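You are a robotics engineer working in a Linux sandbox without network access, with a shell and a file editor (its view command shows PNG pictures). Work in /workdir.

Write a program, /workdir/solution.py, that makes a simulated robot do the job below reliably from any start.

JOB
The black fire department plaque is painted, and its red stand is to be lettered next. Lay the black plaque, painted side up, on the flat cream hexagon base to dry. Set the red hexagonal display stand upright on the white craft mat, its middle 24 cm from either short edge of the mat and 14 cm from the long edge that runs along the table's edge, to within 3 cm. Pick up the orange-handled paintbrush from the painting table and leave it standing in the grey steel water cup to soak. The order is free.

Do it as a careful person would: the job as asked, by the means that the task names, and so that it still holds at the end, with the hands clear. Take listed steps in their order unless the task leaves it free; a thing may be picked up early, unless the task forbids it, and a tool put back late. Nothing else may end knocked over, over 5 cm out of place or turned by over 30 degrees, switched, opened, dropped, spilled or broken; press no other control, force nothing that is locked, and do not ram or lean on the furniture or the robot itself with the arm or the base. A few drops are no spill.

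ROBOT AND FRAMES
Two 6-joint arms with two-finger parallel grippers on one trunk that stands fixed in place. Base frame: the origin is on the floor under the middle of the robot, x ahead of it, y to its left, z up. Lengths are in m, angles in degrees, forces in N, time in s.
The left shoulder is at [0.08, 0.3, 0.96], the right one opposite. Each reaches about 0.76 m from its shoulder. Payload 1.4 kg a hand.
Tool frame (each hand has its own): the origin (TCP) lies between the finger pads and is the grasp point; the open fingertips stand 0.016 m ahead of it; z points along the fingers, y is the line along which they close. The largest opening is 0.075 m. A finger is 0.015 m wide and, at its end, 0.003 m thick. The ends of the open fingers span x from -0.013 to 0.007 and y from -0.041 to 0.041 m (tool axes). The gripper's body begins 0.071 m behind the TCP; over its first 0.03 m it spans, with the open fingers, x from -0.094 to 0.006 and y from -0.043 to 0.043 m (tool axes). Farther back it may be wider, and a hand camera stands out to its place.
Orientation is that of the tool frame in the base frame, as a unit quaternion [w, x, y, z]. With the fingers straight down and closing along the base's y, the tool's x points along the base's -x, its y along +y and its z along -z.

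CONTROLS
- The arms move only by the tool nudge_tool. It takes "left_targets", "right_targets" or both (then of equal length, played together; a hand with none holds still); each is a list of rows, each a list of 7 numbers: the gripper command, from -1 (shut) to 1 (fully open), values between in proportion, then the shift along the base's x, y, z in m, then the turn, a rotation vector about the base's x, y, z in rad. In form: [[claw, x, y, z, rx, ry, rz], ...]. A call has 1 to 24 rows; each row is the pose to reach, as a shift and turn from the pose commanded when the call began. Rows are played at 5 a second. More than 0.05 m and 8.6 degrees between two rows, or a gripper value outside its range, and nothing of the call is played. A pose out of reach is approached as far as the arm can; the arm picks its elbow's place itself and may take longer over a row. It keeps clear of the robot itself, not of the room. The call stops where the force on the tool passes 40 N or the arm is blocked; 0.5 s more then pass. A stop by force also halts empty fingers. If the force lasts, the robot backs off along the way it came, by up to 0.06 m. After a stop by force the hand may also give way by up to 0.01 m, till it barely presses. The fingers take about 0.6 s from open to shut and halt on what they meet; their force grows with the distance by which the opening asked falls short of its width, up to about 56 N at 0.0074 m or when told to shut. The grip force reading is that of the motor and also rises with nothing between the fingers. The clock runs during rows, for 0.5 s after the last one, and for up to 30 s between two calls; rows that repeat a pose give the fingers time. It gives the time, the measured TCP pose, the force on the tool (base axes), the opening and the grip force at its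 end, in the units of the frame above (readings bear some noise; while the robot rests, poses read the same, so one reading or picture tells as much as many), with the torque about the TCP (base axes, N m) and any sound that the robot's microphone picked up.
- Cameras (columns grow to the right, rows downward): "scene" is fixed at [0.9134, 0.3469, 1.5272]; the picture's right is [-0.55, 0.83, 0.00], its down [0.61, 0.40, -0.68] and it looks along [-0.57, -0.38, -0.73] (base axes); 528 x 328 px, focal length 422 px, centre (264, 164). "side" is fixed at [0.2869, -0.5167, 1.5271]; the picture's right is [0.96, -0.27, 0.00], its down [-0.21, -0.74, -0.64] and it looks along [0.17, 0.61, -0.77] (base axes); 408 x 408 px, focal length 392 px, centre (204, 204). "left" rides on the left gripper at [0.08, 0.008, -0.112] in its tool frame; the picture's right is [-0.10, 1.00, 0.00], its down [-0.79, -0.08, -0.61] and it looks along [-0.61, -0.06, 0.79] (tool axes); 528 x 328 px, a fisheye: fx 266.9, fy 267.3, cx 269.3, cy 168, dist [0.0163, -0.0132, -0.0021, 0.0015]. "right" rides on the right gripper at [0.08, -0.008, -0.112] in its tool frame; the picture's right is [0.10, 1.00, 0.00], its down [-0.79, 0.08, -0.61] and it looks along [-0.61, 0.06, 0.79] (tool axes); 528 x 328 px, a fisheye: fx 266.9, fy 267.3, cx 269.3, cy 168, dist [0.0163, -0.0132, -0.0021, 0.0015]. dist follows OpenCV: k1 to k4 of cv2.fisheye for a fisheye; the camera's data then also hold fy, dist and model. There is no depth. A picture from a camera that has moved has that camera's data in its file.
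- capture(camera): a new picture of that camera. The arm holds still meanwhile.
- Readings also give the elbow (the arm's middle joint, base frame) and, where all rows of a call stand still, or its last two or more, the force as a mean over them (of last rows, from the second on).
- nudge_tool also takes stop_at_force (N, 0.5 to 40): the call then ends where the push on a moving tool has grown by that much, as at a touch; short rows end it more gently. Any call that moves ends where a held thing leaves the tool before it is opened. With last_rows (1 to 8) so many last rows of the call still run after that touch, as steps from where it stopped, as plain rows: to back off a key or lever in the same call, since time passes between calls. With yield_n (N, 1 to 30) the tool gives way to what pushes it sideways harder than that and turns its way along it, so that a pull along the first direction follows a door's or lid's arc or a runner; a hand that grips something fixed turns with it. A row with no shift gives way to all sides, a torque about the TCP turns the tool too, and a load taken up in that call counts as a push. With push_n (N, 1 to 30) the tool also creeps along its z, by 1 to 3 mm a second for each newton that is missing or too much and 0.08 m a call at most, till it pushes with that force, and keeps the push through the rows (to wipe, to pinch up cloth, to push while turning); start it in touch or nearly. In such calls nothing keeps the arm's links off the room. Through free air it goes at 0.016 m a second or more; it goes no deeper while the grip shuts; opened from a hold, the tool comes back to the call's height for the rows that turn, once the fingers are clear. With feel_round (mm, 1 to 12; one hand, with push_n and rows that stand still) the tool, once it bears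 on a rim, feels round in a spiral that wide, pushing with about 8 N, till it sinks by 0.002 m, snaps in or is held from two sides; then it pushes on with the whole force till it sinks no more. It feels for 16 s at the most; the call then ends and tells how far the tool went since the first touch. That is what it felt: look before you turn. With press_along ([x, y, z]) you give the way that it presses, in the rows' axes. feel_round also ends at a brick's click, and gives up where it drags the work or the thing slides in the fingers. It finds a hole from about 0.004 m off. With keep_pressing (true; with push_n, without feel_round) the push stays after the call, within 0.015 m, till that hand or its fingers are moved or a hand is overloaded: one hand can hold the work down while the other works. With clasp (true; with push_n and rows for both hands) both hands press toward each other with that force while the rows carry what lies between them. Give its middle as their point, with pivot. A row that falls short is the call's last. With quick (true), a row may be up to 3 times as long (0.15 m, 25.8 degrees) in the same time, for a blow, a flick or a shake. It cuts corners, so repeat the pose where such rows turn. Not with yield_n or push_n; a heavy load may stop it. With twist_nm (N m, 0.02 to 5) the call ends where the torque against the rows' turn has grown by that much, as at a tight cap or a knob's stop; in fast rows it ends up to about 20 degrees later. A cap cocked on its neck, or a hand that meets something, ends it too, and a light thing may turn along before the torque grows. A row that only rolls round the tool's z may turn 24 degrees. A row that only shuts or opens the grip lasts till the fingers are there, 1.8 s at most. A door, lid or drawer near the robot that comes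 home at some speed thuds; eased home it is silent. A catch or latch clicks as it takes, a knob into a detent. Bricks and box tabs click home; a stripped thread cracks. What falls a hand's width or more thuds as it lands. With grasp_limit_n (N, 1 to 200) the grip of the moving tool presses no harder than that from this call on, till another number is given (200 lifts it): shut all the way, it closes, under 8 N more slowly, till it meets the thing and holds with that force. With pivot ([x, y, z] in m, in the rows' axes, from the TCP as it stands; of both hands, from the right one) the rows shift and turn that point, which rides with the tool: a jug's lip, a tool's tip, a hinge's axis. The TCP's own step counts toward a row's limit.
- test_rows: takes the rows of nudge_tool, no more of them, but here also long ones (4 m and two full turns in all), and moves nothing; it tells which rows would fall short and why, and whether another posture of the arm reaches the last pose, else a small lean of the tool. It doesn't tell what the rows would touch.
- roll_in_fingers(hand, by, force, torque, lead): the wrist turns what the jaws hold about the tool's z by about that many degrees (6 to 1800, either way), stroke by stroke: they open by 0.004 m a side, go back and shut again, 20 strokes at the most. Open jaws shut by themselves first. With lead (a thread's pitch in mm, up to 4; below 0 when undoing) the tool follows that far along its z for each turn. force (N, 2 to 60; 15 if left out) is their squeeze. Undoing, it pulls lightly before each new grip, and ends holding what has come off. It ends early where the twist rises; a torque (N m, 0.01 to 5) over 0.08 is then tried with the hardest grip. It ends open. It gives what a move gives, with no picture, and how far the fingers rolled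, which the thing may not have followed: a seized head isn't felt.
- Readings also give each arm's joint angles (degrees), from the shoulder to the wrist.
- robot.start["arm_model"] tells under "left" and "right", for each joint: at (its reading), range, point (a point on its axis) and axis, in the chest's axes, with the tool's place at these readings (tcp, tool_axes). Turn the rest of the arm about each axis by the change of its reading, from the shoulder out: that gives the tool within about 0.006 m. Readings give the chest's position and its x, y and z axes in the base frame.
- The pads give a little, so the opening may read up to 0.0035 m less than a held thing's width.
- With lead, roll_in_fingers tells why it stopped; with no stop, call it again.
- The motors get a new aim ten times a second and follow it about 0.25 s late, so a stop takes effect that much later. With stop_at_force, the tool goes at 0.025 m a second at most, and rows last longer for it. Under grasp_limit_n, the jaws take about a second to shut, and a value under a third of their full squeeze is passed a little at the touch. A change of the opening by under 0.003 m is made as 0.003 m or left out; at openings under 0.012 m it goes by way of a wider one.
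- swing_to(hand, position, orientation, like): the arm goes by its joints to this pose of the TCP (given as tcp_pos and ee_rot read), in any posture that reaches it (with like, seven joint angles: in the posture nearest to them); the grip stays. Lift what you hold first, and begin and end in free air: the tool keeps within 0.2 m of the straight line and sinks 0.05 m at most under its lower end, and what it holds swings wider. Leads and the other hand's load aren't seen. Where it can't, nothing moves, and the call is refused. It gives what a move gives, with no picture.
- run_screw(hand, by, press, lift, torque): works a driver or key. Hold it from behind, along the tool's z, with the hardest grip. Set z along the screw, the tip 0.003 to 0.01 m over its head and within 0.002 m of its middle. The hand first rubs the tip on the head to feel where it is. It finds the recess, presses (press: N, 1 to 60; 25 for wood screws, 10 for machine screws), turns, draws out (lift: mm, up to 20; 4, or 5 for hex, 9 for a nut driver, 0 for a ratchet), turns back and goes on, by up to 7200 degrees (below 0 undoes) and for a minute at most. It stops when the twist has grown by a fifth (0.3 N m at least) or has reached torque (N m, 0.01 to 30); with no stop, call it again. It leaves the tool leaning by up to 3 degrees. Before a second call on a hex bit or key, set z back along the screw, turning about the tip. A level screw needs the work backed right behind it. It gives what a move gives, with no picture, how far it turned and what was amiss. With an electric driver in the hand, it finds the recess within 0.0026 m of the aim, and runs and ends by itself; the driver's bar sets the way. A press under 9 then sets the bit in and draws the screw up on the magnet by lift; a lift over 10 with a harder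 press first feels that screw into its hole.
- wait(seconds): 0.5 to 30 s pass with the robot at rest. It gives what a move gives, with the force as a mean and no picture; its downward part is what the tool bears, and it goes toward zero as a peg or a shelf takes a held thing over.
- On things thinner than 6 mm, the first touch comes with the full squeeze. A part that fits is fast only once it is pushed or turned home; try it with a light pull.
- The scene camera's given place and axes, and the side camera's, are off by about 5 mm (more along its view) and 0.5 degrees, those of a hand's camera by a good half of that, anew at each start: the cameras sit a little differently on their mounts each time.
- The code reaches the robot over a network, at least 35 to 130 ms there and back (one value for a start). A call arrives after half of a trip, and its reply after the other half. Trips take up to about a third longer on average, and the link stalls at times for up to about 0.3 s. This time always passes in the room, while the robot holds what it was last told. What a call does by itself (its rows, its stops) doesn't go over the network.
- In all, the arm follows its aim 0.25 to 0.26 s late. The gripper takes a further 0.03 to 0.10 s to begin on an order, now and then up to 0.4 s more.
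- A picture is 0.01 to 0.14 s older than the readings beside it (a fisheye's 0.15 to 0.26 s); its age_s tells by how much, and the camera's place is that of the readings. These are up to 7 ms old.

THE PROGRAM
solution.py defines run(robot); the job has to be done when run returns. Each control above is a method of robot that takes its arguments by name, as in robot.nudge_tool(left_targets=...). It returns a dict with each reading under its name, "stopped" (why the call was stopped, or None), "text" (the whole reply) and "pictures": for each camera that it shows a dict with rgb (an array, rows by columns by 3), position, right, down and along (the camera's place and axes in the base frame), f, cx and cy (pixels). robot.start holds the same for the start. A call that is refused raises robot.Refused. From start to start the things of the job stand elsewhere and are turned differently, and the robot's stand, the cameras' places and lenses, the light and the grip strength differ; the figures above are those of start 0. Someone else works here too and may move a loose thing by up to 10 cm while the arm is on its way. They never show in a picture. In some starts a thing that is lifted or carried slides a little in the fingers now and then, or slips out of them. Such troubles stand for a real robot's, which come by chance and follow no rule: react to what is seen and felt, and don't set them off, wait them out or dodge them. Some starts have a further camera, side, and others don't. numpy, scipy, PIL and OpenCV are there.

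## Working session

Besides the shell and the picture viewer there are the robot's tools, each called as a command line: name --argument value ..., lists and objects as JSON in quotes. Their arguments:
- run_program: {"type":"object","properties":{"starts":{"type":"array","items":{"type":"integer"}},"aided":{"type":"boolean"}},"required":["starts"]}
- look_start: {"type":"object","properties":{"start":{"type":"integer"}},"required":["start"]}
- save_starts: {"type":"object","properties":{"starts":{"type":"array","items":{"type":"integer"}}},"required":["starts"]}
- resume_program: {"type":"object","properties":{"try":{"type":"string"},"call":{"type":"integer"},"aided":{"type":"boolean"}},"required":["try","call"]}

Start 0 reads:
time_s: 0.0
left_tcp_pos: [0.3936, 0.2997, 0.8927]
left_ee_rot: [-0.007, 0.005, 1.0, 0.004]
left_contact_force: [-0.1, -0.3, 0.7]
left_wrist_torque: [-0.02, 0.0, 0.02]
left_opening: 0.0751
left_gripper_force: 0.1
left_joint angles: [0.3, 26.3, 0.0, 92.2, 62.3, 90.5, -0.2]
left_elbow: [0.197, 0.2989, 1.1969]
right_tcp_pos: [0.3971, -0.2976, 0.8845]
right_ee_rot: [0.001, -0.005, 1.0, 0.002]
right_contact_force: [-0.2, 0.7, -0.1]
right_wrist_torque: [-0.01, 0.0, -0.01]
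right_opening: 0.0751
right_gripper_force: 0.1
right_joint angles: [0.3, 26.7, 0.0, 93.4, 59.8, 89.8, -0.3]
right_elbow: [0.1981, -0.299, 1.1961]
chest position: [0.0, -0.0, 0.96]
chest axes: [[1.0, 0.0, 0.0], [0.0, 1.0, 0.0], [0.0, 0.0, 1.0]]
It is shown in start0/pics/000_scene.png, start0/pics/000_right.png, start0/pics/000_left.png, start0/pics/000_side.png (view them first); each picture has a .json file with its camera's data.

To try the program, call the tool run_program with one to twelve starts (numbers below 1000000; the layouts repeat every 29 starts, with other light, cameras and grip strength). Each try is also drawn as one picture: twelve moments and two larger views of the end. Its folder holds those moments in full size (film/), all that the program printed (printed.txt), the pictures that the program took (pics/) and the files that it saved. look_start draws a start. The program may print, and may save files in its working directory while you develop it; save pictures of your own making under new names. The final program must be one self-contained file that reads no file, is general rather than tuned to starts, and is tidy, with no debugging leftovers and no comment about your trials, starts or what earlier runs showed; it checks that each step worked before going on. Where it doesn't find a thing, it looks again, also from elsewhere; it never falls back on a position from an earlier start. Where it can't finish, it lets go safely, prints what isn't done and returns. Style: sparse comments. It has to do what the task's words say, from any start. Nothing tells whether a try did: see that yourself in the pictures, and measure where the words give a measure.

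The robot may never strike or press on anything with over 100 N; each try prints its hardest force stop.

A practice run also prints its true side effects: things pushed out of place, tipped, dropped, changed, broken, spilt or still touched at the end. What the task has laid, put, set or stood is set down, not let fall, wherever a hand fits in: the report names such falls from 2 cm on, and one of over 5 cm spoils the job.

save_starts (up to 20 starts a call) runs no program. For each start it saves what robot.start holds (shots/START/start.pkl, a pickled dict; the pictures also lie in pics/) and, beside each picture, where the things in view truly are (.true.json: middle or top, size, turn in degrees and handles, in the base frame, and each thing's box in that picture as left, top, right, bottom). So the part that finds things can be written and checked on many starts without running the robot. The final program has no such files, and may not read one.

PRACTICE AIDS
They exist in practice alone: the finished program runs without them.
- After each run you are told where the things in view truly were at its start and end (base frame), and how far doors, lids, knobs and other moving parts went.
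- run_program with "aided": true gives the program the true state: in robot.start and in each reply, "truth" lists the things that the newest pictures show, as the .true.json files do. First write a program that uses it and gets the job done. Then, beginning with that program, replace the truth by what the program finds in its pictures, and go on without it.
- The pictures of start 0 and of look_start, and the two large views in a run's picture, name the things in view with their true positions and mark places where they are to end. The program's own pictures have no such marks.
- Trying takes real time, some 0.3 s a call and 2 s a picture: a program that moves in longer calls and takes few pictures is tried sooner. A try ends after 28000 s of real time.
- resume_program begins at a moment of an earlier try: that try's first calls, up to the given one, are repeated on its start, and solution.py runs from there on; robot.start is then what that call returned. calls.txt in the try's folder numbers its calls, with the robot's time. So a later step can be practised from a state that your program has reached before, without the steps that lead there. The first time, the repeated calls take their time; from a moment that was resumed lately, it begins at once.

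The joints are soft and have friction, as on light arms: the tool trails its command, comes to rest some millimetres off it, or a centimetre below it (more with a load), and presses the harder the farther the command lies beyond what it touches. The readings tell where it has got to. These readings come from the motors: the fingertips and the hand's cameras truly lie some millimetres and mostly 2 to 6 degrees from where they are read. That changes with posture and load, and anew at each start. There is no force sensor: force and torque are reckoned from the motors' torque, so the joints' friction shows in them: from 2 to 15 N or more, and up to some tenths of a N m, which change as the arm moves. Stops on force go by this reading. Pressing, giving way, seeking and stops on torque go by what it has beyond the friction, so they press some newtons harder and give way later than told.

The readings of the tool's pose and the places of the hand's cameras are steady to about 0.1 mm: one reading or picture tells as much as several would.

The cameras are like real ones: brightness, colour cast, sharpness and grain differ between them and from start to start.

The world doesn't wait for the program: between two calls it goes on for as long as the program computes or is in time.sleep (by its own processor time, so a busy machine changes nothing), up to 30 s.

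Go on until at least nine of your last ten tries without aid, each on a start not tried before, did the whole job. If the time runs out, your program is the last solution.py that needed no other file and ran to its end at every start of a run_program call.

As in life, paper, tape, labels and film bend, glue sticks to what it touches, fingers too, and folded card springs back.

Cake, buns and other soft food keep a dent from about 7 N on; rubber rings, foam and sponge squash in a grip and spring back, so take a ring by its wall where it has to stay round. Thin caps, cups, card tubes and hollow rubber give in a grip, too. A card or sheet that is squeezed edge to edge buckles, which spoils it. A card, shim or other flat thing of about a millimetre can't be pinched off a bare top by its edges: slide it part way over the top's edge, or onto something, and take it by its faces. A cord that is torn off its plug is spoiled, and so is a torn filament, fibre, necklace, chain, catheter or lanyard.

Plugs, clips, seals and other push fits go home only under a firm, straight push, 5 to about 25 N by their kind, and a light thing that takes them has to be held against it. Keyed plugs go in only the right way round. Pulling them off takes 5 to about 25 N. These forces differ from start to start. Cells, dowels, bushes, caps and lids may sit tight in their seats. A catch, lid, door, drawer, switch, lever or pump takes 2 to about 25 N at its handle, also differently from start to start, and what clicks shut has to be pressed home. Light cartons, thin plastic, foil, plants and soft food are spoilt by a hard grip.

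```bash
cd /workdir && ls -laR . | head -50 && cat start0/pics/*.json && nproc && free -g && python3 -c "import cv2, scipy, numpy, sys; print(cv2.__version__, scipy.__version__, numpy.__version__, sys.version)"; pip list 2>/dev/null
```

```text
.:
total 16
drwxr-xr-x  4 agent agent 4096 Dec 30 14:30 .
drwxr-xr-x 22 root  root  4096 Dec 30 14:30 ..
drwxr-xr-x  2 agent agent 4096 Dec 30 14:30 pics
drwxr-xr-x  3 agent agent 4096 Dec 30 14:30 start0

./pics:
total 8
drwxr-xr-x 2 agent agent 4096 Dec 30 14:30 .
drwxr-xr-x 4 agent agent 4096 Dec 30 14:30 ..

./start0:
total 12
drwxr-xr-x 3 agent agent 4096 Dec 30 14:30 .
drwxr-xr-x 4 agent agent 4096 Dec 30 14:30 ..
drwxr-xr-x 2 agent agent 4096 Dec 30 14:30 pics

./start0/pics:
total 1076
drwxr-xr-x 2 agent agent   4096 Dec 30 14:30 .
drwxr-xr-x 3 agent agent   4096 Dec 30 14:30 ..
-rw-r--r-- 1 agent agent    275 Jan  1  1970 000_left.json
-rw-r--r-- 1 agent agent 292072 Jan  1  1970 000_left.png
-rw-r--r-- 1 agent agent    276 Jan  1  1970 000_right.json
-rw-r--r-- 1 agent agent 216772 Jan  1  1970 000_right.png
-rw-r--r-- 1 agent agent    197 Jan  1  1970 000_scene.json
-rw-r--r-- 1 agent agent 260641 Jan  1  1970 000_scene.png
-rw-r--r-- 1 agent agent    199 Jan  1  1970 000_side.json
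-rw-r--r-- 1 agent agent 302022 Jan  1  1970 000_side.png
{"position": [0.3152, 0.3072, 1.0054], "right": [0.1085, 0.9941, 0.0085], "down": [0.795, -0.0919, 0.5996], "along": [0.5968, -0.0583, -0.8002], "f": 266.9, "cx": 269.3, "cy": 168.0, "fy": 267.3, "dist": [0.0163, -0.0132, -0.0021, 0.0015], "model": "fisheye", "age_s": 0.242}{"position": [0.3166, -0.3064, 0.9958], "right": [-0.1074, 0.9942, 0.0043], "down": [0.7856, 0.0822, 0.6133], "along": [0.6094, 0.0693, -0.7898], "f": 266.9, "cx": 269.3, "cy": 168.0, "fy": 267.3, "dist": [0.0163, -0.0132, -0.0021, 0.0015], "model": "fisheye", "age_s": 0.236}{"position": [0.9134, 0.3469, 1.5272], "right": [-0.5543, 0.8323, 0.0], "down": [0.6073, 0.4045, -0.6838], "along": [-0.5691, -0.379, -0.7297], "f": 421.7, "cx": 264.0, "cy": 164.0, "age_s": 0.038}{"position": [0.2869, -0.5167, 1.5271], "right": [0.9627, -0.2705, 0.0], "down": [-0.2082, -0.7411, -0.6383], "along": [0.1726, 0.6145, -0.7698], "f": 392.0, "cx": 204.0, "cy": 204.0, "age_s": 0.022}2
               total        used        free      shared  buff/cache   available
Mem:               3           0           3           0           0           3
Swap:              0           0           0
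4.12.0 1.16.1 2.3.5 3.13.15 (main, Aug  5 2026, 12:25:43) [GCC 15.3.0]
```

View /workdir/start0/pics/000_scene.png

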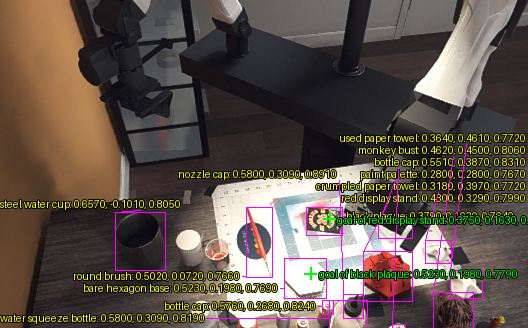

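View /workdir/start0/pics/000_side.png

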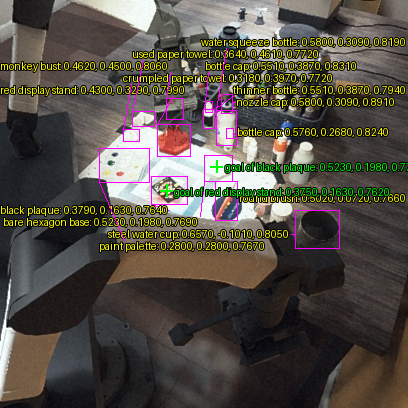

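View /workdir/start0/pics/000_left.png

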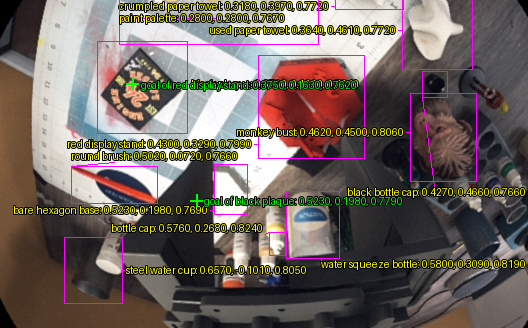

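View /workdir/start0/pics/000_right.png

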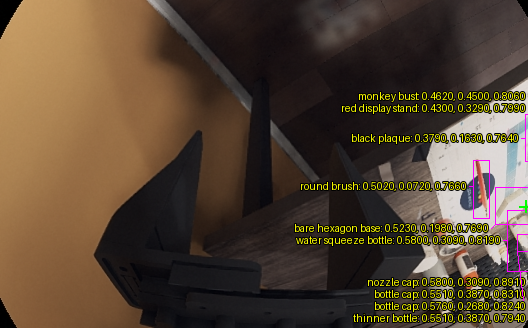

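save_starts --starts '[0,1,2,3,4,5,6,7,8,9,10,11,12,13,14,15,16,17,18,19]'

```text
shots/0: start.pkl, pics/000_scene.true.json, pics/000_right.true.json, pics/000_left.true.json, pics/000_side.true.json
shots/1: start.pkl, pics/000_scene.true.json, pics/000_right.true.json, pics/000_left.true.json, pics/000_side.true.json
shots/2: start.pkl, pics/000_scene.true.json, pics/000_right.true.json, pics/000_left.true.json, pics/000_side.true.json
shots/3: start.pkl, pics/000_scene.true.json, pics/000_right.true.json, pics/000_left.true.json, pics/000_side.true.json
shots/4: start.pkl, pics/000_scene.true.json, pics/000_right.true.json, pics/000_left.true.json, pics/000_side.true.json
shots/5: start.pkl, pics/000_scene.true.json, pics/000_right.true.json, pics/000_left.true.json, pics/000_side.true.json
shots/6: start.pkl, pics/000_scene.true.json, pics/000_right.true.json, pics/000_left.true.json, pics/000_side.true.json
shots/7: start.pkl, pics/000_scene.true.json, pics/000_right.true.json, pics/000_left.true.json, pics/000_side.true.json
shots/8: start.pkl, pics/000_scene.true.json, pics/000_right.true.json, pics/000_left.true.json, pics/000_side.true.json
shots/9: start.pkl, pics/000_scene.true.json, pics/000_right.true.json, pics/000_left.true.json, pics/000_side.true.json
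shots/10: start.pkl, pics/000_scene.true.json, pics/000_right.true.json, pics/000_left.true.json, pics/000_side.true.json
shots/11: start.pkl, pics/000_scene.true.json, pics/000_right.true.json, pics/000_left.true.json, pics/000_side.true.json
shots/12: start.pkl, pics/000_scene.true.json, pics/000_right.true.json, pics/000_left.true.json, pics/000_side.true.json
shots/13: start.pkl, pics/000_scene.true.json, pics/000_right.true.json, pics/000_left.true.json, pics/000_side.true.json
shots/14: start.pkl, pics/000_scene.true.json, pics/000_right.true.json, pics/000_left.true.json, pics/000_side.true.json
shots/15: start.pkl, pics/000_scene.true.json, pics/000_right.true.json, pics/000_left.true.json, pics/000_side.true.json
shots/16: start.pkl, pics/000_scene.true.json, pics/000_right.true.json, pics/000_left.true.json, pics/000_side.true.json
shots/17: start.pkl, pics/000_scene.true.json, pics/000_right.true.json, pics/000_left.true.json, pics/000_side.true.json
shots/18: start.pkl, pics/000_scene.true.json, pics/000_right.true.json, pics/000_left.true.json, pics/000_side.true.json
shots/19: start.pkl, pics/000_scene.true.json, pics/000_right.true.json, pics/000_left.true.json, pics/000_side.true.json
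```

```bash
cd /workdir && ls -R shots/0 && cat shots/0/pics/000_scene.true.json && python3 -c "
import pickle,numpy as np
s=pickle.load(open('shots/0/start.pkl','rb'))
for k,v in s.items():
    if k=='pictures':
        for c,p in v.items(): print(c,{a:(b if a!='rgb' else b.shape) for a,b in p.items()})
    else: print(k,':',v)
"
```

```text
shots/0:
pics
start.pkl

shots/0/pics:
000_left.json
000_left.png
000_left.true.json
000_right.json
000_right.png
000_right.true.json
000_scene.json
000_scene.png
000_scene.true.json
000_side.json
000_side.png
000_side.true.json
{"time_s": 0.0, "things": [{"name": "black plaque", "centre": [0.379, 0.163, 0.764], "size": [0.061, 0.074, 0.004], "yaw": -155.0, "tilt": 0, "foot_top_z": [0.762, 0.766], "box": [306, 207, 342, 235]}, {"name": "bare hexagon base", "centre": [0.523, 0.198, 0.769], "size": [0.084, 0.073, 0.014], "yaw": -45.0, "tilt": 0, "foot_top_z": [0.762, 0.776], "box": [284, 258, 326, 298]}, {"name": "red display stand", "centre": [0.43, 0.329, 0.799], "size": [0.102, 0.089, 0.075], "yaw": -36.0, "tilt": 0, "foot_top_z": [0.762, 0.837], "box": [363, 251, 412, 301]}, {"name": "craft mat", "top": [0.375, 0.163, 0.762], "size": [0.17, 0.19], "yaw": -45.0}, {"name": "round brush", "centre": [0.502, 0.072, 0.766], "size": [0.18, 0.009, 0.009], "yaw": 51.0, "tilt": 0, "foot_top_z": [0.762, 0.771], "box": [246, 207, 272, 277]}, {"name": "steel water cup", "centre": [0.657, -0.101, 0.805], "size": [0.082, 0.082, 0.09], "yaw": -142.0, "tilt": 0, "foot_top_z": [0.76, 0.85], "box": [115, 212, 165, 270]}, {"name": "crumpled paper towel", "centre": [0.318, 0.397, 0.772], "corners": [[0.342, 0.408, 0.769], [0.3, 0.417, 0.764], [0.293, 0.389, 0.77], [0.333, 0.373, 0.77]], "top_z": 0.784, "own_corners": [[0.335, 0.375, 0.77], [0.342, 0.408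, 0.769], [0.3, 0.417, 0.764], [0.295, 0.387, 0.769]], "lies_open": 0.57, "box": [425, 240, 451, 263]}, {"name": "paint palette", "centre": [0.28, 0.28, 0.767], "size": [0.115, 0.115, 0.011], "yaw": -24.0, "tilt": 0, "foot_top_z": [0.762, 0.772], "box": [378, 223, 412, 238]}, {"name": "nozzle cap", "centre": [0.58, 0.309, 0.891], "size": [0.029, 0.028, 0.05], "yaw": -100.0, "tilt": 0, "foot_top_z": [0.866, 0.916], "box": [343, 294, 363, 318]}, {"name": "bottle cap", "centre": [0.551, 0.387, 0.831], "size": [0.022, 0.022, 0.03], "yaw": -129.0, "tilt": 0, "foot_top_z": [0.816, 0.846], "box": [392, 324, 405, 328]}, {"name": "monkey bust", "centre": [0.462, 0.45, 0.806], "size": [0.065, 0.071, 0.092], "yaw": -45.0, "tilt": 0, "foot_top_z": [0.76, 0.852], "box": [433, 292, 473, 328]}, {"name": "bottle cap", "centre": [0.576, 0.268, 0.824], "size": [0.018, 0.018, 0.025], "yaw": -133.0, "tilt": 0, "foot_top_z": [0.811, 0.836], "box": [322, 300, 333, 314]}, {"name": "used paper towel", "centre": [0.364, 0.461, 0.772], "corners": [[0.366, 0.493, 0.773], [0.333, 0.455, 0.771], [0.358, 0.431, 0.771], [0.399, 0.458, 0.769]], "top_z": 0.783, "own_corners": [[0.397, 0.453, 0.767], [0.369, 0.492, 0.773], [0.339, 0.479, 0.763], [0.353, 0.433, 0.766]], "lies_open": 0.71, "box": [450, 270, 482, 298]}, {"name": "water squeeze bottle", "centre": [0.58, 0.309, 0.819], "size": [0.054, 0.053, 0.119], "yaw": -100.0, "tilt": 0, "foot_top_z": [0.76, 0.879], "box": [329, 300, 367, 328]}, {"name": "thinner bottle", "centre": [0.551, 0.387, 0.794], "size": [0.032, 0.032, 0.068], "yaw": -129.0, "tilt": 0, "foot_top_z": [0.76, 0.828]}, {"name": "black bottle cap", "centre": [0.427, 0.466, 0.766], "size": [0.021, 0.021, 0.012], "yaw": -45.0, "tilt": 0, "foot_top_z": [0.76, 0.772]}]}stopped : None
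text : time_s: 0.0
left_tcp_pos: [0.3936, 0.2997, 0.8927]
left_ee_rot: [-0.007, 0.005, 1.0, 0.004]
left_contact_force: [-0.1, -0.3, 0.7]
left_wrist_torque: [-0.02, 0.0, 0.02]
left_opening: 0.0751
left_gripper_force: 0.1
left_joint angles: [0.3, 26.3, 0.0, 92.2, 62.3, 90.5, -0.2]
left_elbow: [0.197, 0.2989, 1.1969]
right_tcp_pos: [0.3971, -0.2976, 0.8845]
right_ee_rot: [0.001, -0.005, 1.0, 0.002]
right_contact_force: [-0.2, 0.7, -0.1]
right_wrist_torque: [-0.01, 0.0, -0.01]
right_opening: 0.0751
right_gripper_force: 0.1
right_joint angles: [0.3, 26.7, 0.0, 93.4, 59.8, 89.8, -0.3]
right_elbow: [0.1981, -0.299, 1.1961]
chest position: [0.0, -0.0, 0.96]
chest axes: [[1.0, 0.0, 0.0], [0.0, 1.0, 0.0], [0.0, 0.0, 1.0]]
time_s : 0.0
left_tcp_pos : [0.3936, 0.2997, 0.8927]
left_ee_rot : [-0.007, 0.005, 1.0, 0.004]
left_contact_force : [-0.1, -0.3, 0.7]
left_wrist_torque : [-0.02, 0.0, 0.02]
left_opening : 0.0751
left_gripper_force : 0.1
left_joint angles : [0.3, 26.3, 0.0, 92.2, 62.3, 90.5, -0.2]
left_elbow : [0.197, 0.2989, 1.1969]
right_tcp_pos : [0.3971, -0.2976, 0.8845]
right_ee_rot : [0.001, -0.005, 1.0, 0.002]
right_contact_force : [-0.2, 0.7, -0.1]
right_wrist_torque : [-0.01, 0.0, -0.01]
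right_opening : 0.0751
right_gripper_force : 0.1
right_joint angles : [0.3, 26.7, 0.0, 93.4, 59.8, 89.8, -0.3]
right_elbow : [0.1981, -0.299, 1.1961]
chest position : [0.0, -0.0, 0.96]
chest axes : [[1.0, 0.0, 0.0], [0.0, 1.0, 0.0], [0.0, 0.0, 1.0]]
scene {'position': array([0.9134, 0.3469, 1.5272]), 'right': array([-0.5543,  0.8323,  0.    ]), 'down': array([ 0.6073,  0.4045, -0.6838]), 'along': array([-0.5691, -0.379 , -0.7297]), 'f': 421.7, 'cx': 264.0, 'cy': 164.0, 'age_s': 0.038, 'rgb': (328, 528, 3)}
right {'position': array([ 0.3166, -0.3064,  0.9958]), 'right': array([-0.1074,  0.9942,  0.0043]), 'down': array([0.7856, 0.0822, 0.6133]), 'along': array([ 0.6094,  0.0693, -0.7898]), 'f': 266.9, 'cx': 269.3, 'cy': 168.0, 'fy': 267.3, 'dist': array([ 0.0163, -0.0132, -0.0021,  0.0015]), 'model': 'fisheye', 'age_s': 0.236, 'rgb': (328, 528, 3)}
left {'position': array([0.3152, 0.3072, 1.0054]), 'right': array([0.1085, 0.9941, 0.0085]), 'down': array([ 0.795 , -0.0919,  0.5996]), 'along': array([ 0.5968, -0.0583, -0.8002]), 'f': 266.9, 'cx': 269.3, 'cy': 168.0, 'fy': 267.3, 'dist': array([ 0.0163, -0.0132, -0.0021,  0.0015]), 'model': 'fisheye', 'age_s': 0.242, 'rgb': (328, 528, 3)}
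side {'position': array([ 0.2869, -0.5167,  1.5271]), 'right': array([ 0.9627, -0.2705,  0.    ]), 'down': array([-0.2082, -0.7411, -0.6383]), 'along': array([ 0.1726,  0.6145, -0.7698]), 'f': 392.0, 'cx': 204.0, 'cy': 204.0, 'age_s': 0.022, 'rgb': (408, 408, 3)}
arm_model : {'left': {'at': [0.35, 26.29, 0.0, 92.19, 62.3, 90.53, -0.22], 'range': [[-148.0, 173.0], [-88.0, 118.0], [0.0, 0.0], [2.0, 175.0], [-88.0, 88.0], [2.0, 178.0], [-118.0, 118.0]], 'point': [[0.06, 0.3, -0.0409], [0.08, 0.2999, 0.0], [0.08, 0.2999, 0.0], [0.1969, 0.2991, 0.2367], [0.4409, 0.2977, 0.1726], [0.4794, 0.2974, 0.0981], [0.4394, 0.298, 0.0633]], 'axis': [[0.0, 0.0, -1.0], [0.0061, 1.0, 0.0], [0.0, 0.0, 0.0], [0.0061, 1.0, 0.0], [0.0061, 1.0, 0.0], [0.9999, -0.0061, -0.0137], [0.0136, -0.0094, 0.9999]], 'slides': [False, False, False, False, False, False, False], 'tcp': [0.3936, 0.2997, -0.0671], 'tool_axes': [[-0.9999, 0.0099, 0.0137], [0.01, 0.9999, 0.0093], [-0.0136, 0.0094, -0.9999]]}, 'right': {'at': [0.34, 26.67, 0.0, 93.44, 59.77, 89.78, -0.3], 'range': [[-148.0, 173.0], [-88.0, 118.0], [0.0, 0.0], [2.0, 175.0], [-88.0, 88.0], [2.0, 178.0], [-118.0, 118.0]], 'point': [[0.06, -0.3, -0.0409], [0.08, -0.2999, 0.0], [0.08, -0.2999, 0.0], [0.1985, -0.2991, 0.2359], [0.4405, -0.2977, 0.1649], [0.4802, -0.2975, 0.091], [0.4408, -0.2976, 0.0556]], 'axis': [[0.0, 0.0, 1.0], [-0.006, 1.0, 0.0], [0.0, 0.0, 0.0], [-0.006, 1.0, 0.0], [-0.006, 1.0, 0.0], [-1.0, -0.006, -0.0022], [0.0021, 0.0039, -1.0]], 'slides': [False, False, False, False, False, False, False], 'tcp': [0.397, -0.2976, -0.0755], 'tool_axes': [[-0.9999, -0.0112, -0.0022], [-0.0112, 0.9999, 0.0039], [0.0021, 0.0039, -1.0]]}}
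```

save_starts --starts '[20,21,22,23,24,25,26,27,28,29,30,31,32,33,34,35,36,37,38,39]'

```text
shots/20: start.pkl, pics/000_scene.true.json, pics/000_right.true.json, pics/000_left.true.json, pics/000_side.true.json
shots/21: start.pkl, pics/000_scene.true.json, pics/000_right.true.json, pics/000_left.true.json, pics/000_side.true.json
shots/22: start.pkl, pics/000_scene.true.json, pics/000_right.true.json, pics/000_left.true.json, pics/000_side.true.json
shots/23: start.pkl, pics/000_scene.true.json, pics/000_right.true.json, pics/000_left.true.json, pics/000_side.true.json
shots/24: start.pkl, pics/000_scene.true.json, pics/000_right.true.json, pics/000_left.true.json, pics/000_side.true.json
shots/25: start.pkl, pics/000_scene.true.json, pics/000_right.true.json, pics/000_left.true.json, pics/000_side.true.json
shots/26: start.pkl, pics/000_scene.true.json, pics/000_right.true.json, pics/000_left.true.json, pics/000_side.true.json
shots/27: start.pkl, pics/000_scene.true.json, pics/000_right.true.json, pics/000_left.true.json, pics/000_side.true.json
shots/28: start.pkl, pics/000_scene.true.json, pics/000_right.true.json, pics/000_left.true.json, pics/000_side.true.json
shots/29: start.pkl, pics/000_scene.true.json, pics/000_right.true.json, pics/000_left.true.json, pics/000_side.true.json
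shots/30: start.pkl, pics/000_scene.true.json, pics/000_right.true.json, pics/000_left.true.json, pics/000_side.true.json
shots/31: start.pkl, pics/000_scene.true.json, pics/000_right.true.json, pics/000_left.true.json, pics/000_side.true.json
shots/32: start.pkl, pics/000_scene.true.json, pics/000_right.true.json, pics/000_left.true.json, pics/000_side.true.json
shots/33: start.pkl, pics/000_scene.true.json, pics/000_right.true.json, pics/000_left.true.json, pics/000_side.true.json
shots/34: start.pkl, pics/000_scene.true.json, pics/000_right.true.json, pics/000_left.true.json, pics/000_side.true.json
shots/35: start.pkl, pics/000_scene.true.json, pics/000_right.true.json, pics/000_left.true.json, pics/000_side.true.json
shots/36: start.pkl, pics/000_scene.true.json, pics/000_right.true.json, pics/000_left.true.json, pics/000_side.true.json
shots/37: start.pkl, pics/000_scene.true.json, pics/000_right.true.json, pics/000_left.true.json, pics/000_side.true.json
shots/38: start.pkl, pics/000_scene.true.json, pics/000_right.true.json, pics/000_left.true.json, pics/000_side.true.json
shots/39: start.pkl, pics/000_scene.true.json, pics/000_right.true.json, pics/000_left.true.json, pics/000_side.true.json
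```

```bash
cd /workdir && mkdir -p tmp tools && cat > tools/montage.py <<'E'
import pickle,numpy as np,cv2,sys
def load(i): return pickle.load(open(f'/workdir/shots/{i}/start.pkl','rb'))
def mont(ims,n):
    h=max(i.shape[0] for i in ims); w=max(i.shape[1] for i in ims)
    R=(len(ims)+n-1)//n
    o=np.zeros((R*h,n*w,3),np.uint8)
    for k,i in enumerate(ims):
        o[k//n*h:k//n*h+i.shape[0],k%n*w:k%n*w+i.shape[1]]=i
    return o
if __name__=='__main__':
    cam=sys.argv[1]; ids=eval(sys.argv[2]); n=int(sys.argv[3]); sc=float(sys.argv[4]) if len(sys.argv)>4 else 1
    ims=[]
    for i in ids:
        s=load(i)
        if cam not in s['pictures']: continue
        im=s['pictures'][cam]['rgb'][...,::-1].copy()
        im=cv2.resize(im,None,fx=sc,fy=sc,interpolation=cv2.INTER_CUBIC)
        cv2.putText(im,str(i),(5,20),0,0.7,(0,255,0),2)
        ims.append(im)
    cv2.imwrite('/workdir/tmp/m.png',mont(ims,n))
E
python3 tools/montage.py scene "range(12)" 3
```

```text
(no output)
```

View /workdir/tmp/m.png

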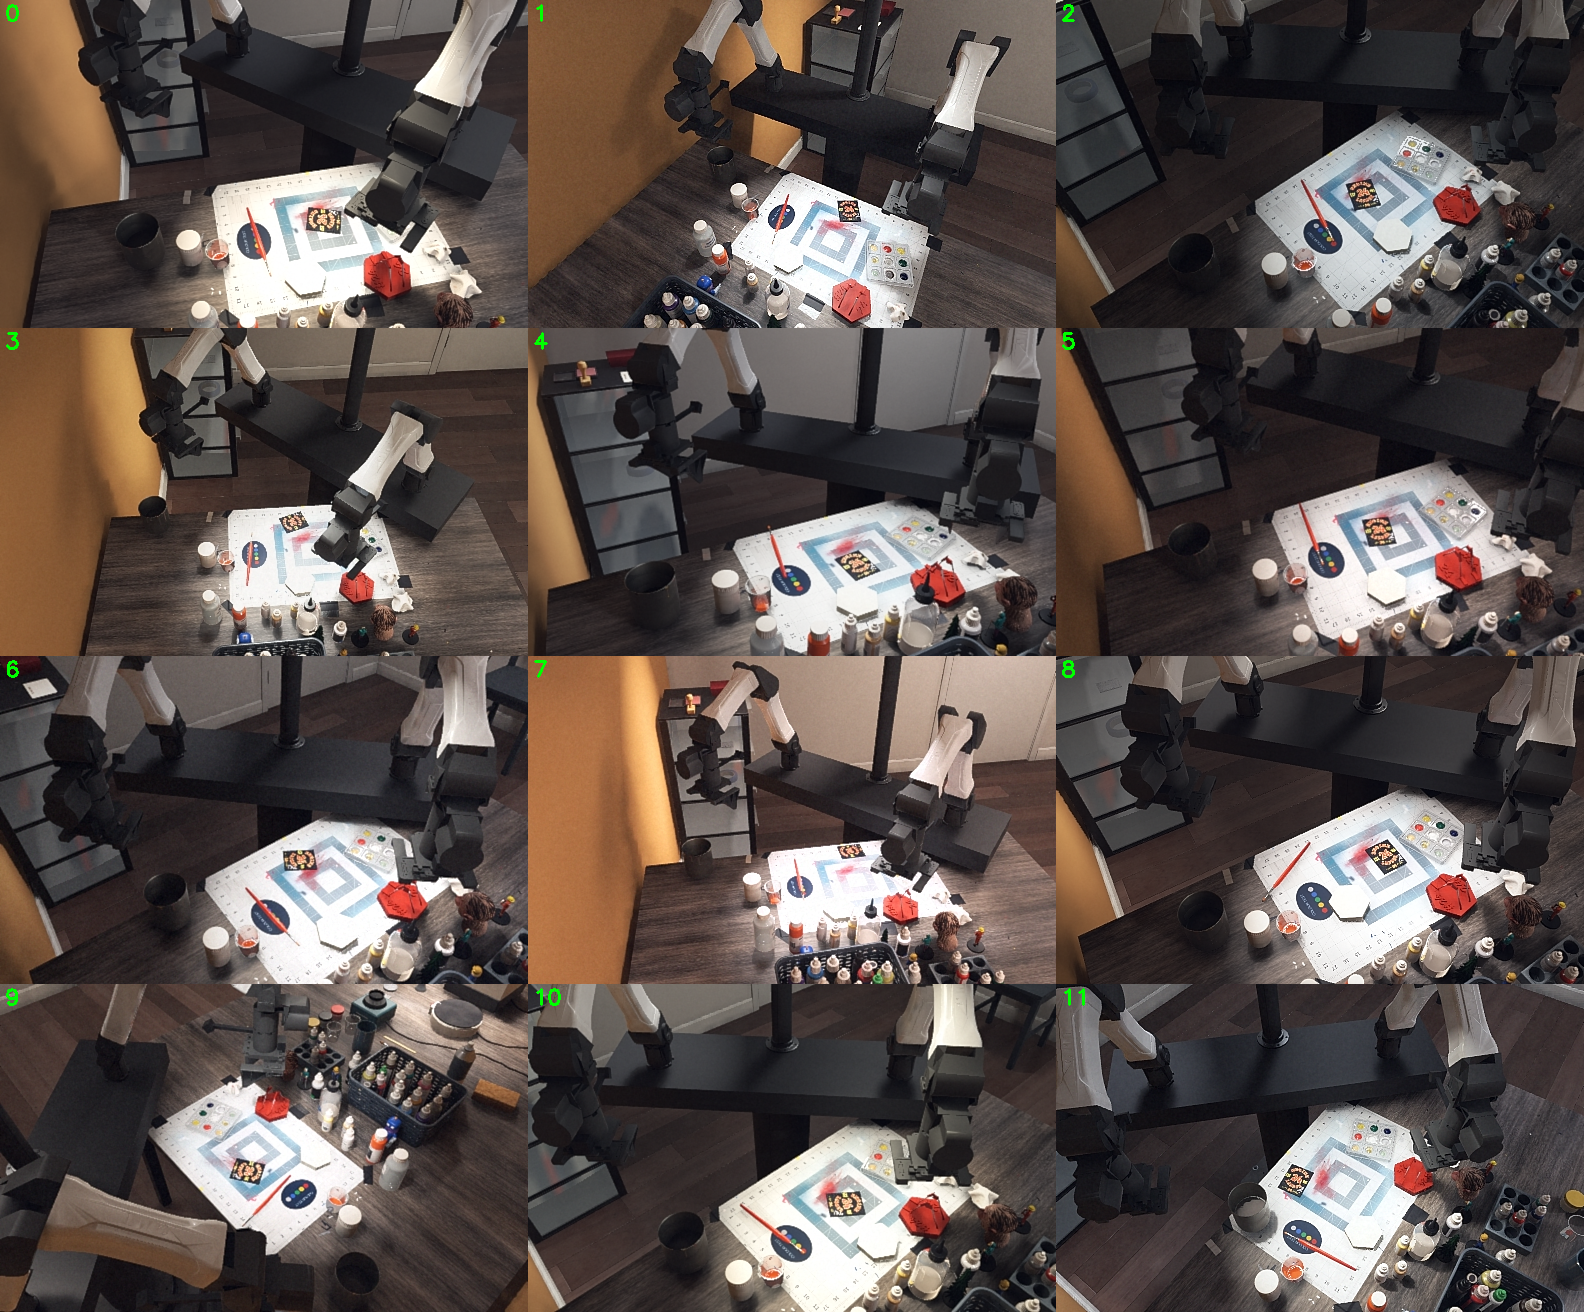

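```bash
cd /workdir && python3 tools/montage.py scene "range(12,24)" 3 && cp tmp/m.png tmp/m1.png && python3 tools/montage.py scene "range(24,36)" 3 && cat > tools/truth.py <<'E'
import json,glob,pickle,numpy as np
def truth(i):
    T={}
    for f in glob.glob(f'/workdir/shots/{i}/pics/*.true.json'):
        for t in json.load(open(f))['things']:
            T.setdefault(t['name'],t)
    return T
if __name__=='__main__':
    names=set()
    for i in range(40):
        T=truth(i); names|=set(T)
        s=pickle.load(open(f'/workdir/shots/{i}/start.pkl','rb'))
        def f(n):
            t=T.get(n)
            if not t: return n[:5]+' None'
            c=t.get('centre',t.get('top'))
            return f"{n.split()[-1][:5]} {c[0]:.3f},{c[1]:.3f},{c[2]:.3f} y{t['yaw']:.0f}"
        print(i,'|'.join(f(n) for n in ['craft mat','black plaque','bare hexagon base','red display stand','round brush','steel water cup']), 'side' in s['pictures'], s['chest position'])
    print(names)
E
python3 tools/truth.py
```

```text
0 mat 0.375,0.163,0.762 y-45|plaqu 0.379,0.163,0.764 y-155|base 0.523,0.198,0.769 y-45|stand 0.430,0.329,0.799 y-36|brush 0.502,0.072,0.766 y51|cup 0.657,-0.101,0.805 y-142 True [0.0, -0.0, 0.96]
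1 mat 0.480,0.150,0.762 y-90|plaqu 0.392,0.151,0.764 y119|base 0.610,0.070,0.769 y-90|stand 0.634,0.252,0.799 y-98|brush 0.510,-0.011,0.766 y14|cup 0.450,-0.256,0.805 y36 True [0.0001, 0.0, 0.96]
2 mat 0.410,0.057,0.762 y-45|plaqu 0.428,0.039,0.764 y108|base 0.533,0.102,0.769 y-136|stand 0.447,0.242,0.799 y-43|brush 0.478,-0.061,0.766 y29|cup 0.648,-0.275,0.805 y-71 True [0.0, -0.0001, 0.96]
3 mat 0.375,0.163,0.762 y-45|plaqu 0.343,0.078,0.764 y-116|base 0.494,0.220,0.769 y-101|stand 0.407,0.346,0.799 y-36|brush 0.526,0.064,0.766 y-142|cup 0.619,-0.228,0.805 y140 True [-0.0002, 0.0, 0.96]
4 mat 0.375,0.092,0.762 y-45|plaqu 0.419,0.102,0.764 y140|base 0.523,0.127,0.769 y-45|stand 0.430,0.258,0.799 y-36|brush 0.433,-0.069,0.766 y-146|cup 0.674,-0.194,0.805 y-63 True [0.0, -0.0, 0.9602]
5 mat 0.410,0.057,0.762 y-45|plaqu 0.431,0.036,0.764 y121|base 0.559,0.092,0.769 y-45|stand 0.465,0.213,0.799 y136|brush 0.492,-0.099,0.766 y40|cup 0.653,-0.281,0.805 y87 True [-0.0, 0.0, 0.9599]
6 mat 0.339,0.127,0.762 y-45|plaqu 0.308,0.071,0.764 y12|base 0.488,0.163,0.769 y-45|stand 0.395,0.293,0.799 y-36|brush 0.470,0.030,0.766 y47|cup 0.501,-0.170,0.805 y5 True [0.0001, -0.0002, 0.9601]
7 mat 0.339,0.127,0.762 y-45|plaqu 0.253,0.068,0.764 y-133|base 0.488,0.163,0.769 y-45|stand 0.395,0.293,0.799 y-36|brush 0.449,0.011,0.766 y43|cup 0.583,-0.245,0.805 y-12 True [0.0001, -0.0001, 0.9601]
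8 mat 0.375,0.092,0.762 y-45|plaqu 0.361,0.115,0.764 y134|base 0.497,0.062,0.769 y47|stand 0.430,0.258,0.799 y-36|brush 0.452,-0.083,0.766 y-18|cup 0.625,-0.187,0.805 y48 True [0.0001, 0.0001, 0.9602]
9 mat 0.410,0.127,0.762 y-45|plaqu 0.417,0.083,0.764 y-101|base 0.581,0.138,0.769 y-149|stand 0.466,0.293,0.799 y-36|brush 0.470,0.006,0.766 y-126|cup 0.646,-0.189,0.805 y9 True [0.0001, 0.0, 0.96]
10 mat 0.375,0.163,0.762 y-45|plaqu 0.404,0.170,0.764 y9|base 0.496,0.231,0.769 y-134|stand 0.430,0.329,0.799 y-36|brush 0.477,0.021,0.766 y53|cup 0.549,-0.129,0.805 y-117 True [-0.0002, -0.0, 0.9602]
11 mat 0.375,0.092,0.762 y-45|plaqu 0.362,0.000,0.764 y54|base 0.523,0.127,0.769 y-45|stand 0.406,0.278,0.799 y45|brush 0.545,0.023,0.766 y-129|cup 0.441,-0.110,0.807 y-77 True [0.0001, -0.0001, 0.9601]
12 mat 0.410,0.057,0.762 y-45|plaqu 0.392,-0.046,0.764 y-94|base 0.582,0.037,0.769 y-132|stand 0.447,0.237,0.799 y125|brush 0.491,-0.137,0.766 y-115|cup 0.603,-0.206,0.805 y-30 True [0.0001, -0.0001, 0.9597]
13 mat 0.445,0.092,0.762 y-45|plaqu 0.421,0.064,0.764 y-69|base 0.594,0.127,0.769 y-45|stand 0.466,0.281,0.799 y-47|brush 0.494,-0.084,0.766 y-86|cup 0.651,-0.228,0.805 y-43 True [0.0, 0.0001, 0.9598]
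14 mat 0.375,0.092,0.762 y-45|plaqu 0.380,0.063,0.764 y-49|base 0.523,0.127,0.769 y-45|stand 0.401,0.278,0.799 y146|brush 0.513,0.005,0.766 y100|cup 0.691,-0.190,0.805 y-34 True [0.0001, 0.0, 0.9599]
15 mat 0.375,0.092,0.762 y-45|plaqu 0.351,0.034,0.764 y140|base 0.517,0.161,0.769 y140|stand 0.430,0.258,0.799 y-36|brush 0.455,0.001,0.766 y68|cup 0.659,-0.255,0.805 y-37 True [-0.0002, -0.0001, 0.9601]
16 mat 0.339,0.127,0.762 y-45|plaqu 0.313,0.083,0.764 y-7|base 0.488,0.163,0.769 y-45|stand 0.395,0.293,0.799 y-36|brush 0.478,0.041,0.766 y100|cup 0.563,-0.229,0.805 y-126 True [-0.0, -0.0001, 0.9601]
17 mat 0.375,0.092,0.762 y-45|plaqu 0.387,0.047,0.764 y-139|base 0.482,0.162,0.769 y28|stand 0.414,0.274,0.799 y-40|brush 0.472,-0.033,0.766 y38|cup 0.595,-0.216,0.805 y108 True [-0.0, 0.0001, 0.9602]
18 mat 0.410,0.127,0.762 y-45|plaqu 0.395,0.132,0.764 y152|base 0.559,0.163,0.769 y-45|stand 0.466,0.293,0.799 y-36|brush 0.491,0.008,0.766 y-110|cup 0.671,-0.176,0.805 y66 True [-0.0, -0.0, 0.9599]
19 mat 0.339,0.127,0.762 y-45|plaqu 0.297,0.091,0.764 y23|base 0.477,0.165,0.769 y128|stand 0.370,0.311,0.799 y48|brush 0.380,0.035,0.766 y35|cup 0.513,-0.132,0.805 y19 True [0.0, -0.0002, 0.96]
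20 mat 0.410,0.057,0.762 y-45|plaqu 0.432,-0.026,0.764 y-107|base 0.559,0.092,0.769 y-45|stand 0.466,0.223,0.799 y-36|brush 0.569,-0.037,0.766 y46|cup 0.651,-0.305,0.805 y110 True [0.0001, 0.0002, 0.96]
21 mat 0.375,0.092,0.762 y-45|plaqu 0.353,0.073,0.764 y179|base 0.554,0.107,0.769 y-135|stand 0.437,0.248,0.799 y-49|brush 0.452,-0.015,0.766 y-167|cup 0.652,-0.191,0.805 y-131 True [0.0001, 0.0002, 0.9599]
22 mat 0.375,0.163,0.762 y-45|plaqu 0.376,0.130,0.764 y-75|base 0.523,0.198,0.769 y-45|stand 0.430,0.329,0.799 y-36|brush 0.470,0.063,0.766 y-159|cup 0.636,-0.227,0.805 y58 True [-0.0, 0.0, 0.9599]
23 mat 0.375,0.092,0.762 y-45|plaqu 0.426,0.098,0.764 y-142|base 0.523,0.127,0.769 y-45|stand 0.430,0.258,0.799 y-36|brush 0.513,0.005,0.766 y100|cup 0.687,-0.180,0.805 y-119 True [-0.0001, 0.0002, 0.96]
24 mat 0.375,0.092,0.762 y-45|plaqu 0.376,0.031,0.764 y86|base 0.494,0.156,0.769 y-51|stand 0.430,0.258,0.799 y-36|brush 0.441,-0.049,0.766 y39|cup 0.568,-0.230,0.805 y35 True [0.0, -0.0001, 0.96]
25 mat 0.445,0.092,0.762 y-45|plaqu 0.445,0.071,0.764 y-148|base 0.583,0.130,0.769 y-88|stand 0.501,0.258,0.799 y-36|brush 0.583,-0.021,0.766 y-140|cup 0.698,-0.268,0.805 y159 True [0.0, 0.0002, 0.96]
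26 mat 0.375,0.092,0.762 y-45|plaqu 0.447,0.041,0.764 y-14|base 0.551,0.104,0.769 y145|stand 0.430,0.258,0.799 y-36|brush 0.482,-0.050,0.766 y-128|cup 0.660,-0.205,0.805 y131 True [0.0, -0.0002, 0.9599]
27 mat 0.375,0.163,0.762 y-45|plaqu 0.383,0.180,0.764 y-1|base 0.496,0.215,0.769 y99|stand 0.430,0.329,0.799 y-36|brush 0.431,0.019,0.766 y55|cup 0.633,-0.165,0.805 y81 True [0.0001, -0.0, 0.9601]
28 mat 0.445,0.021,0.762 y-45|plaqu 0.432,-0.093,0.764 y176|base 0.578,0.085,0.769 y51|stand 0.472,0.211,0.799 y-54|brush 0.555,-0.078,0.766 y-137|cup 0.618,-0.216,0.805 y-127 True [0.0001, -0.0002, 0.9599]
29 mat 0.375,0.163,0.762 y-45|plaqu 0.379,0.163,0.764 y-155|base 0.523,0.198,0.769 y-45|stand 0.430,0.329,0.799 y-36|brush 0.502,0.072,0.766 y51|cup 0.657,-0.101,0.805 y-142 True [-0.0002, -0.0, 0.96]
30 mat 0.480,0.150,0.762 y-90|plaqu 0.392,0.151,0.764 y119|base 0.610,0.070,0.769 y-90|stand 0.634,0.252,0.799 y-98|brush 0.510,-0.011,0.766 y14|cup 0.450,-0.256,0.805 y36 True [0.0001, 0.0002, 0.96]
31 mat 0.410,0.057,0.762 y-45|plaqu 0.428,0.039,0.764 y108|base 0.533,0.102,0.769 y-136|stand 0.447,0.242,0.799 y-43|brush 0.478,-0.061,0.766 y29|cup 0.648,-0.275,0.805 y-71 True [-0.0001, -0.0001, 0.96]
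32 mat 0.375,0.163,0.762 y-45|plaqu 0.343,0.078,0.764 y-116|base 0.494,0.220,0.769 y-101|stand 0.407,0.346,0.799 y-36|brush 0.526,0.064,0.766 y-142|cup 0.619,-0.228,0.805 y140 True [-0.0, -0.0, 0.96]
33 mat 0.375,0.092,0.762 y-45|plaqu 0.419,0.102,0.764 y140|base 0.523,0.127,0.769 y-45|stand 0.430,0.258,0.799 y-36|brush 0.433,-0.069,0.766 y-146|cup 0.674,-0.194,0.805 y-63 True [0.0001, 0.0, 0.9599]
34 mat 0.410,0.057,0.762 y-45|plaqu 0.431,0.036,0.764 y121|base 0.559,0.092,0.769 y-45|stand 0.465,0.213,0.799 y136|brush 0.492,-0.099,0.766 y40|cup 0.653,-0.281,0.805 y87 True [0.0001, -0.0001, 0.96]
35 mat 0.339,0.127,0.762 y-45|plaqu 0.308,0.071,0.764 y12|base 0.488,0.163,0.769 y-45|stand 0.395,0.293,0.799 y-36|brush 0.470,0.030,0.766 y47|cup 0.501,-0.170,0.805 y5 True [-0.0001, -0.0001, 0.9602]
36 mat 0.339,0.127,0.762 y-45|plaqu 0.253,0.068,0.764 y-133|base 0.488,0.163,0.769 y-45|stand 0.395,0.293,0.799 y-36|brush 0.449,0.011,0.766 y43|cup 0.583,-0.245,0.805 y-12 True [-0.0, -0.0, 0.9598]
37 mat 0.375,0.092,0.762 y-45|plaqu 0.361,0.115,0.764 y134|base 0.497,0.062,0.769 y47|stand 0.430,0.258,0.799 y-36|brush 0.452,-0.083,0.766 y-18|cup 0.625,-0.187,0.805 y48 True [-0.0, 0.0001, 0.9599]
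38 mat 0.410,0.127,0.762 y-45|plaqu 0.417,0.083,0.764 y-101|base 0.581,0.138,0.769 y-149|stand 0.466,0.293,0.799 y-36|brush 0.470,0.006,0.766 y-126|cup 0.646,-0.189,0.805 y9 True [-0.0001, -0.0, 0.9599]
39 mat 0.375,0.163,0.762 y-45|plaqu 0.404,0.170,0.764 y9|base 0.496,0.231,0.769 y-134|stand 0.430,0.329,0.799 y-36|brush 0.477,0.021,0.766 y53|cup 0.549,-0.129,0.805 y-117 True [-0.0001, 0.0001, 0.9602]
{'bare hexagon base', 'thinner bottle', 'gesso pot', 'steel water cup', 'water squeeze bottle', 'bottle cap', 'craft mat', 'yellow paint bottle', 'brush cleaner bottle', 'red display stand', 'tape scrap', 'rescue worker figure', 'monkey bust', 'explorer figure', 'used paper towel', 'round brush', 'black plaque', 'nozzle cap', 'rinse cup', 'pot lid', 'black bottle cap', 'paint palette', 'crumpled paper towel'}
```

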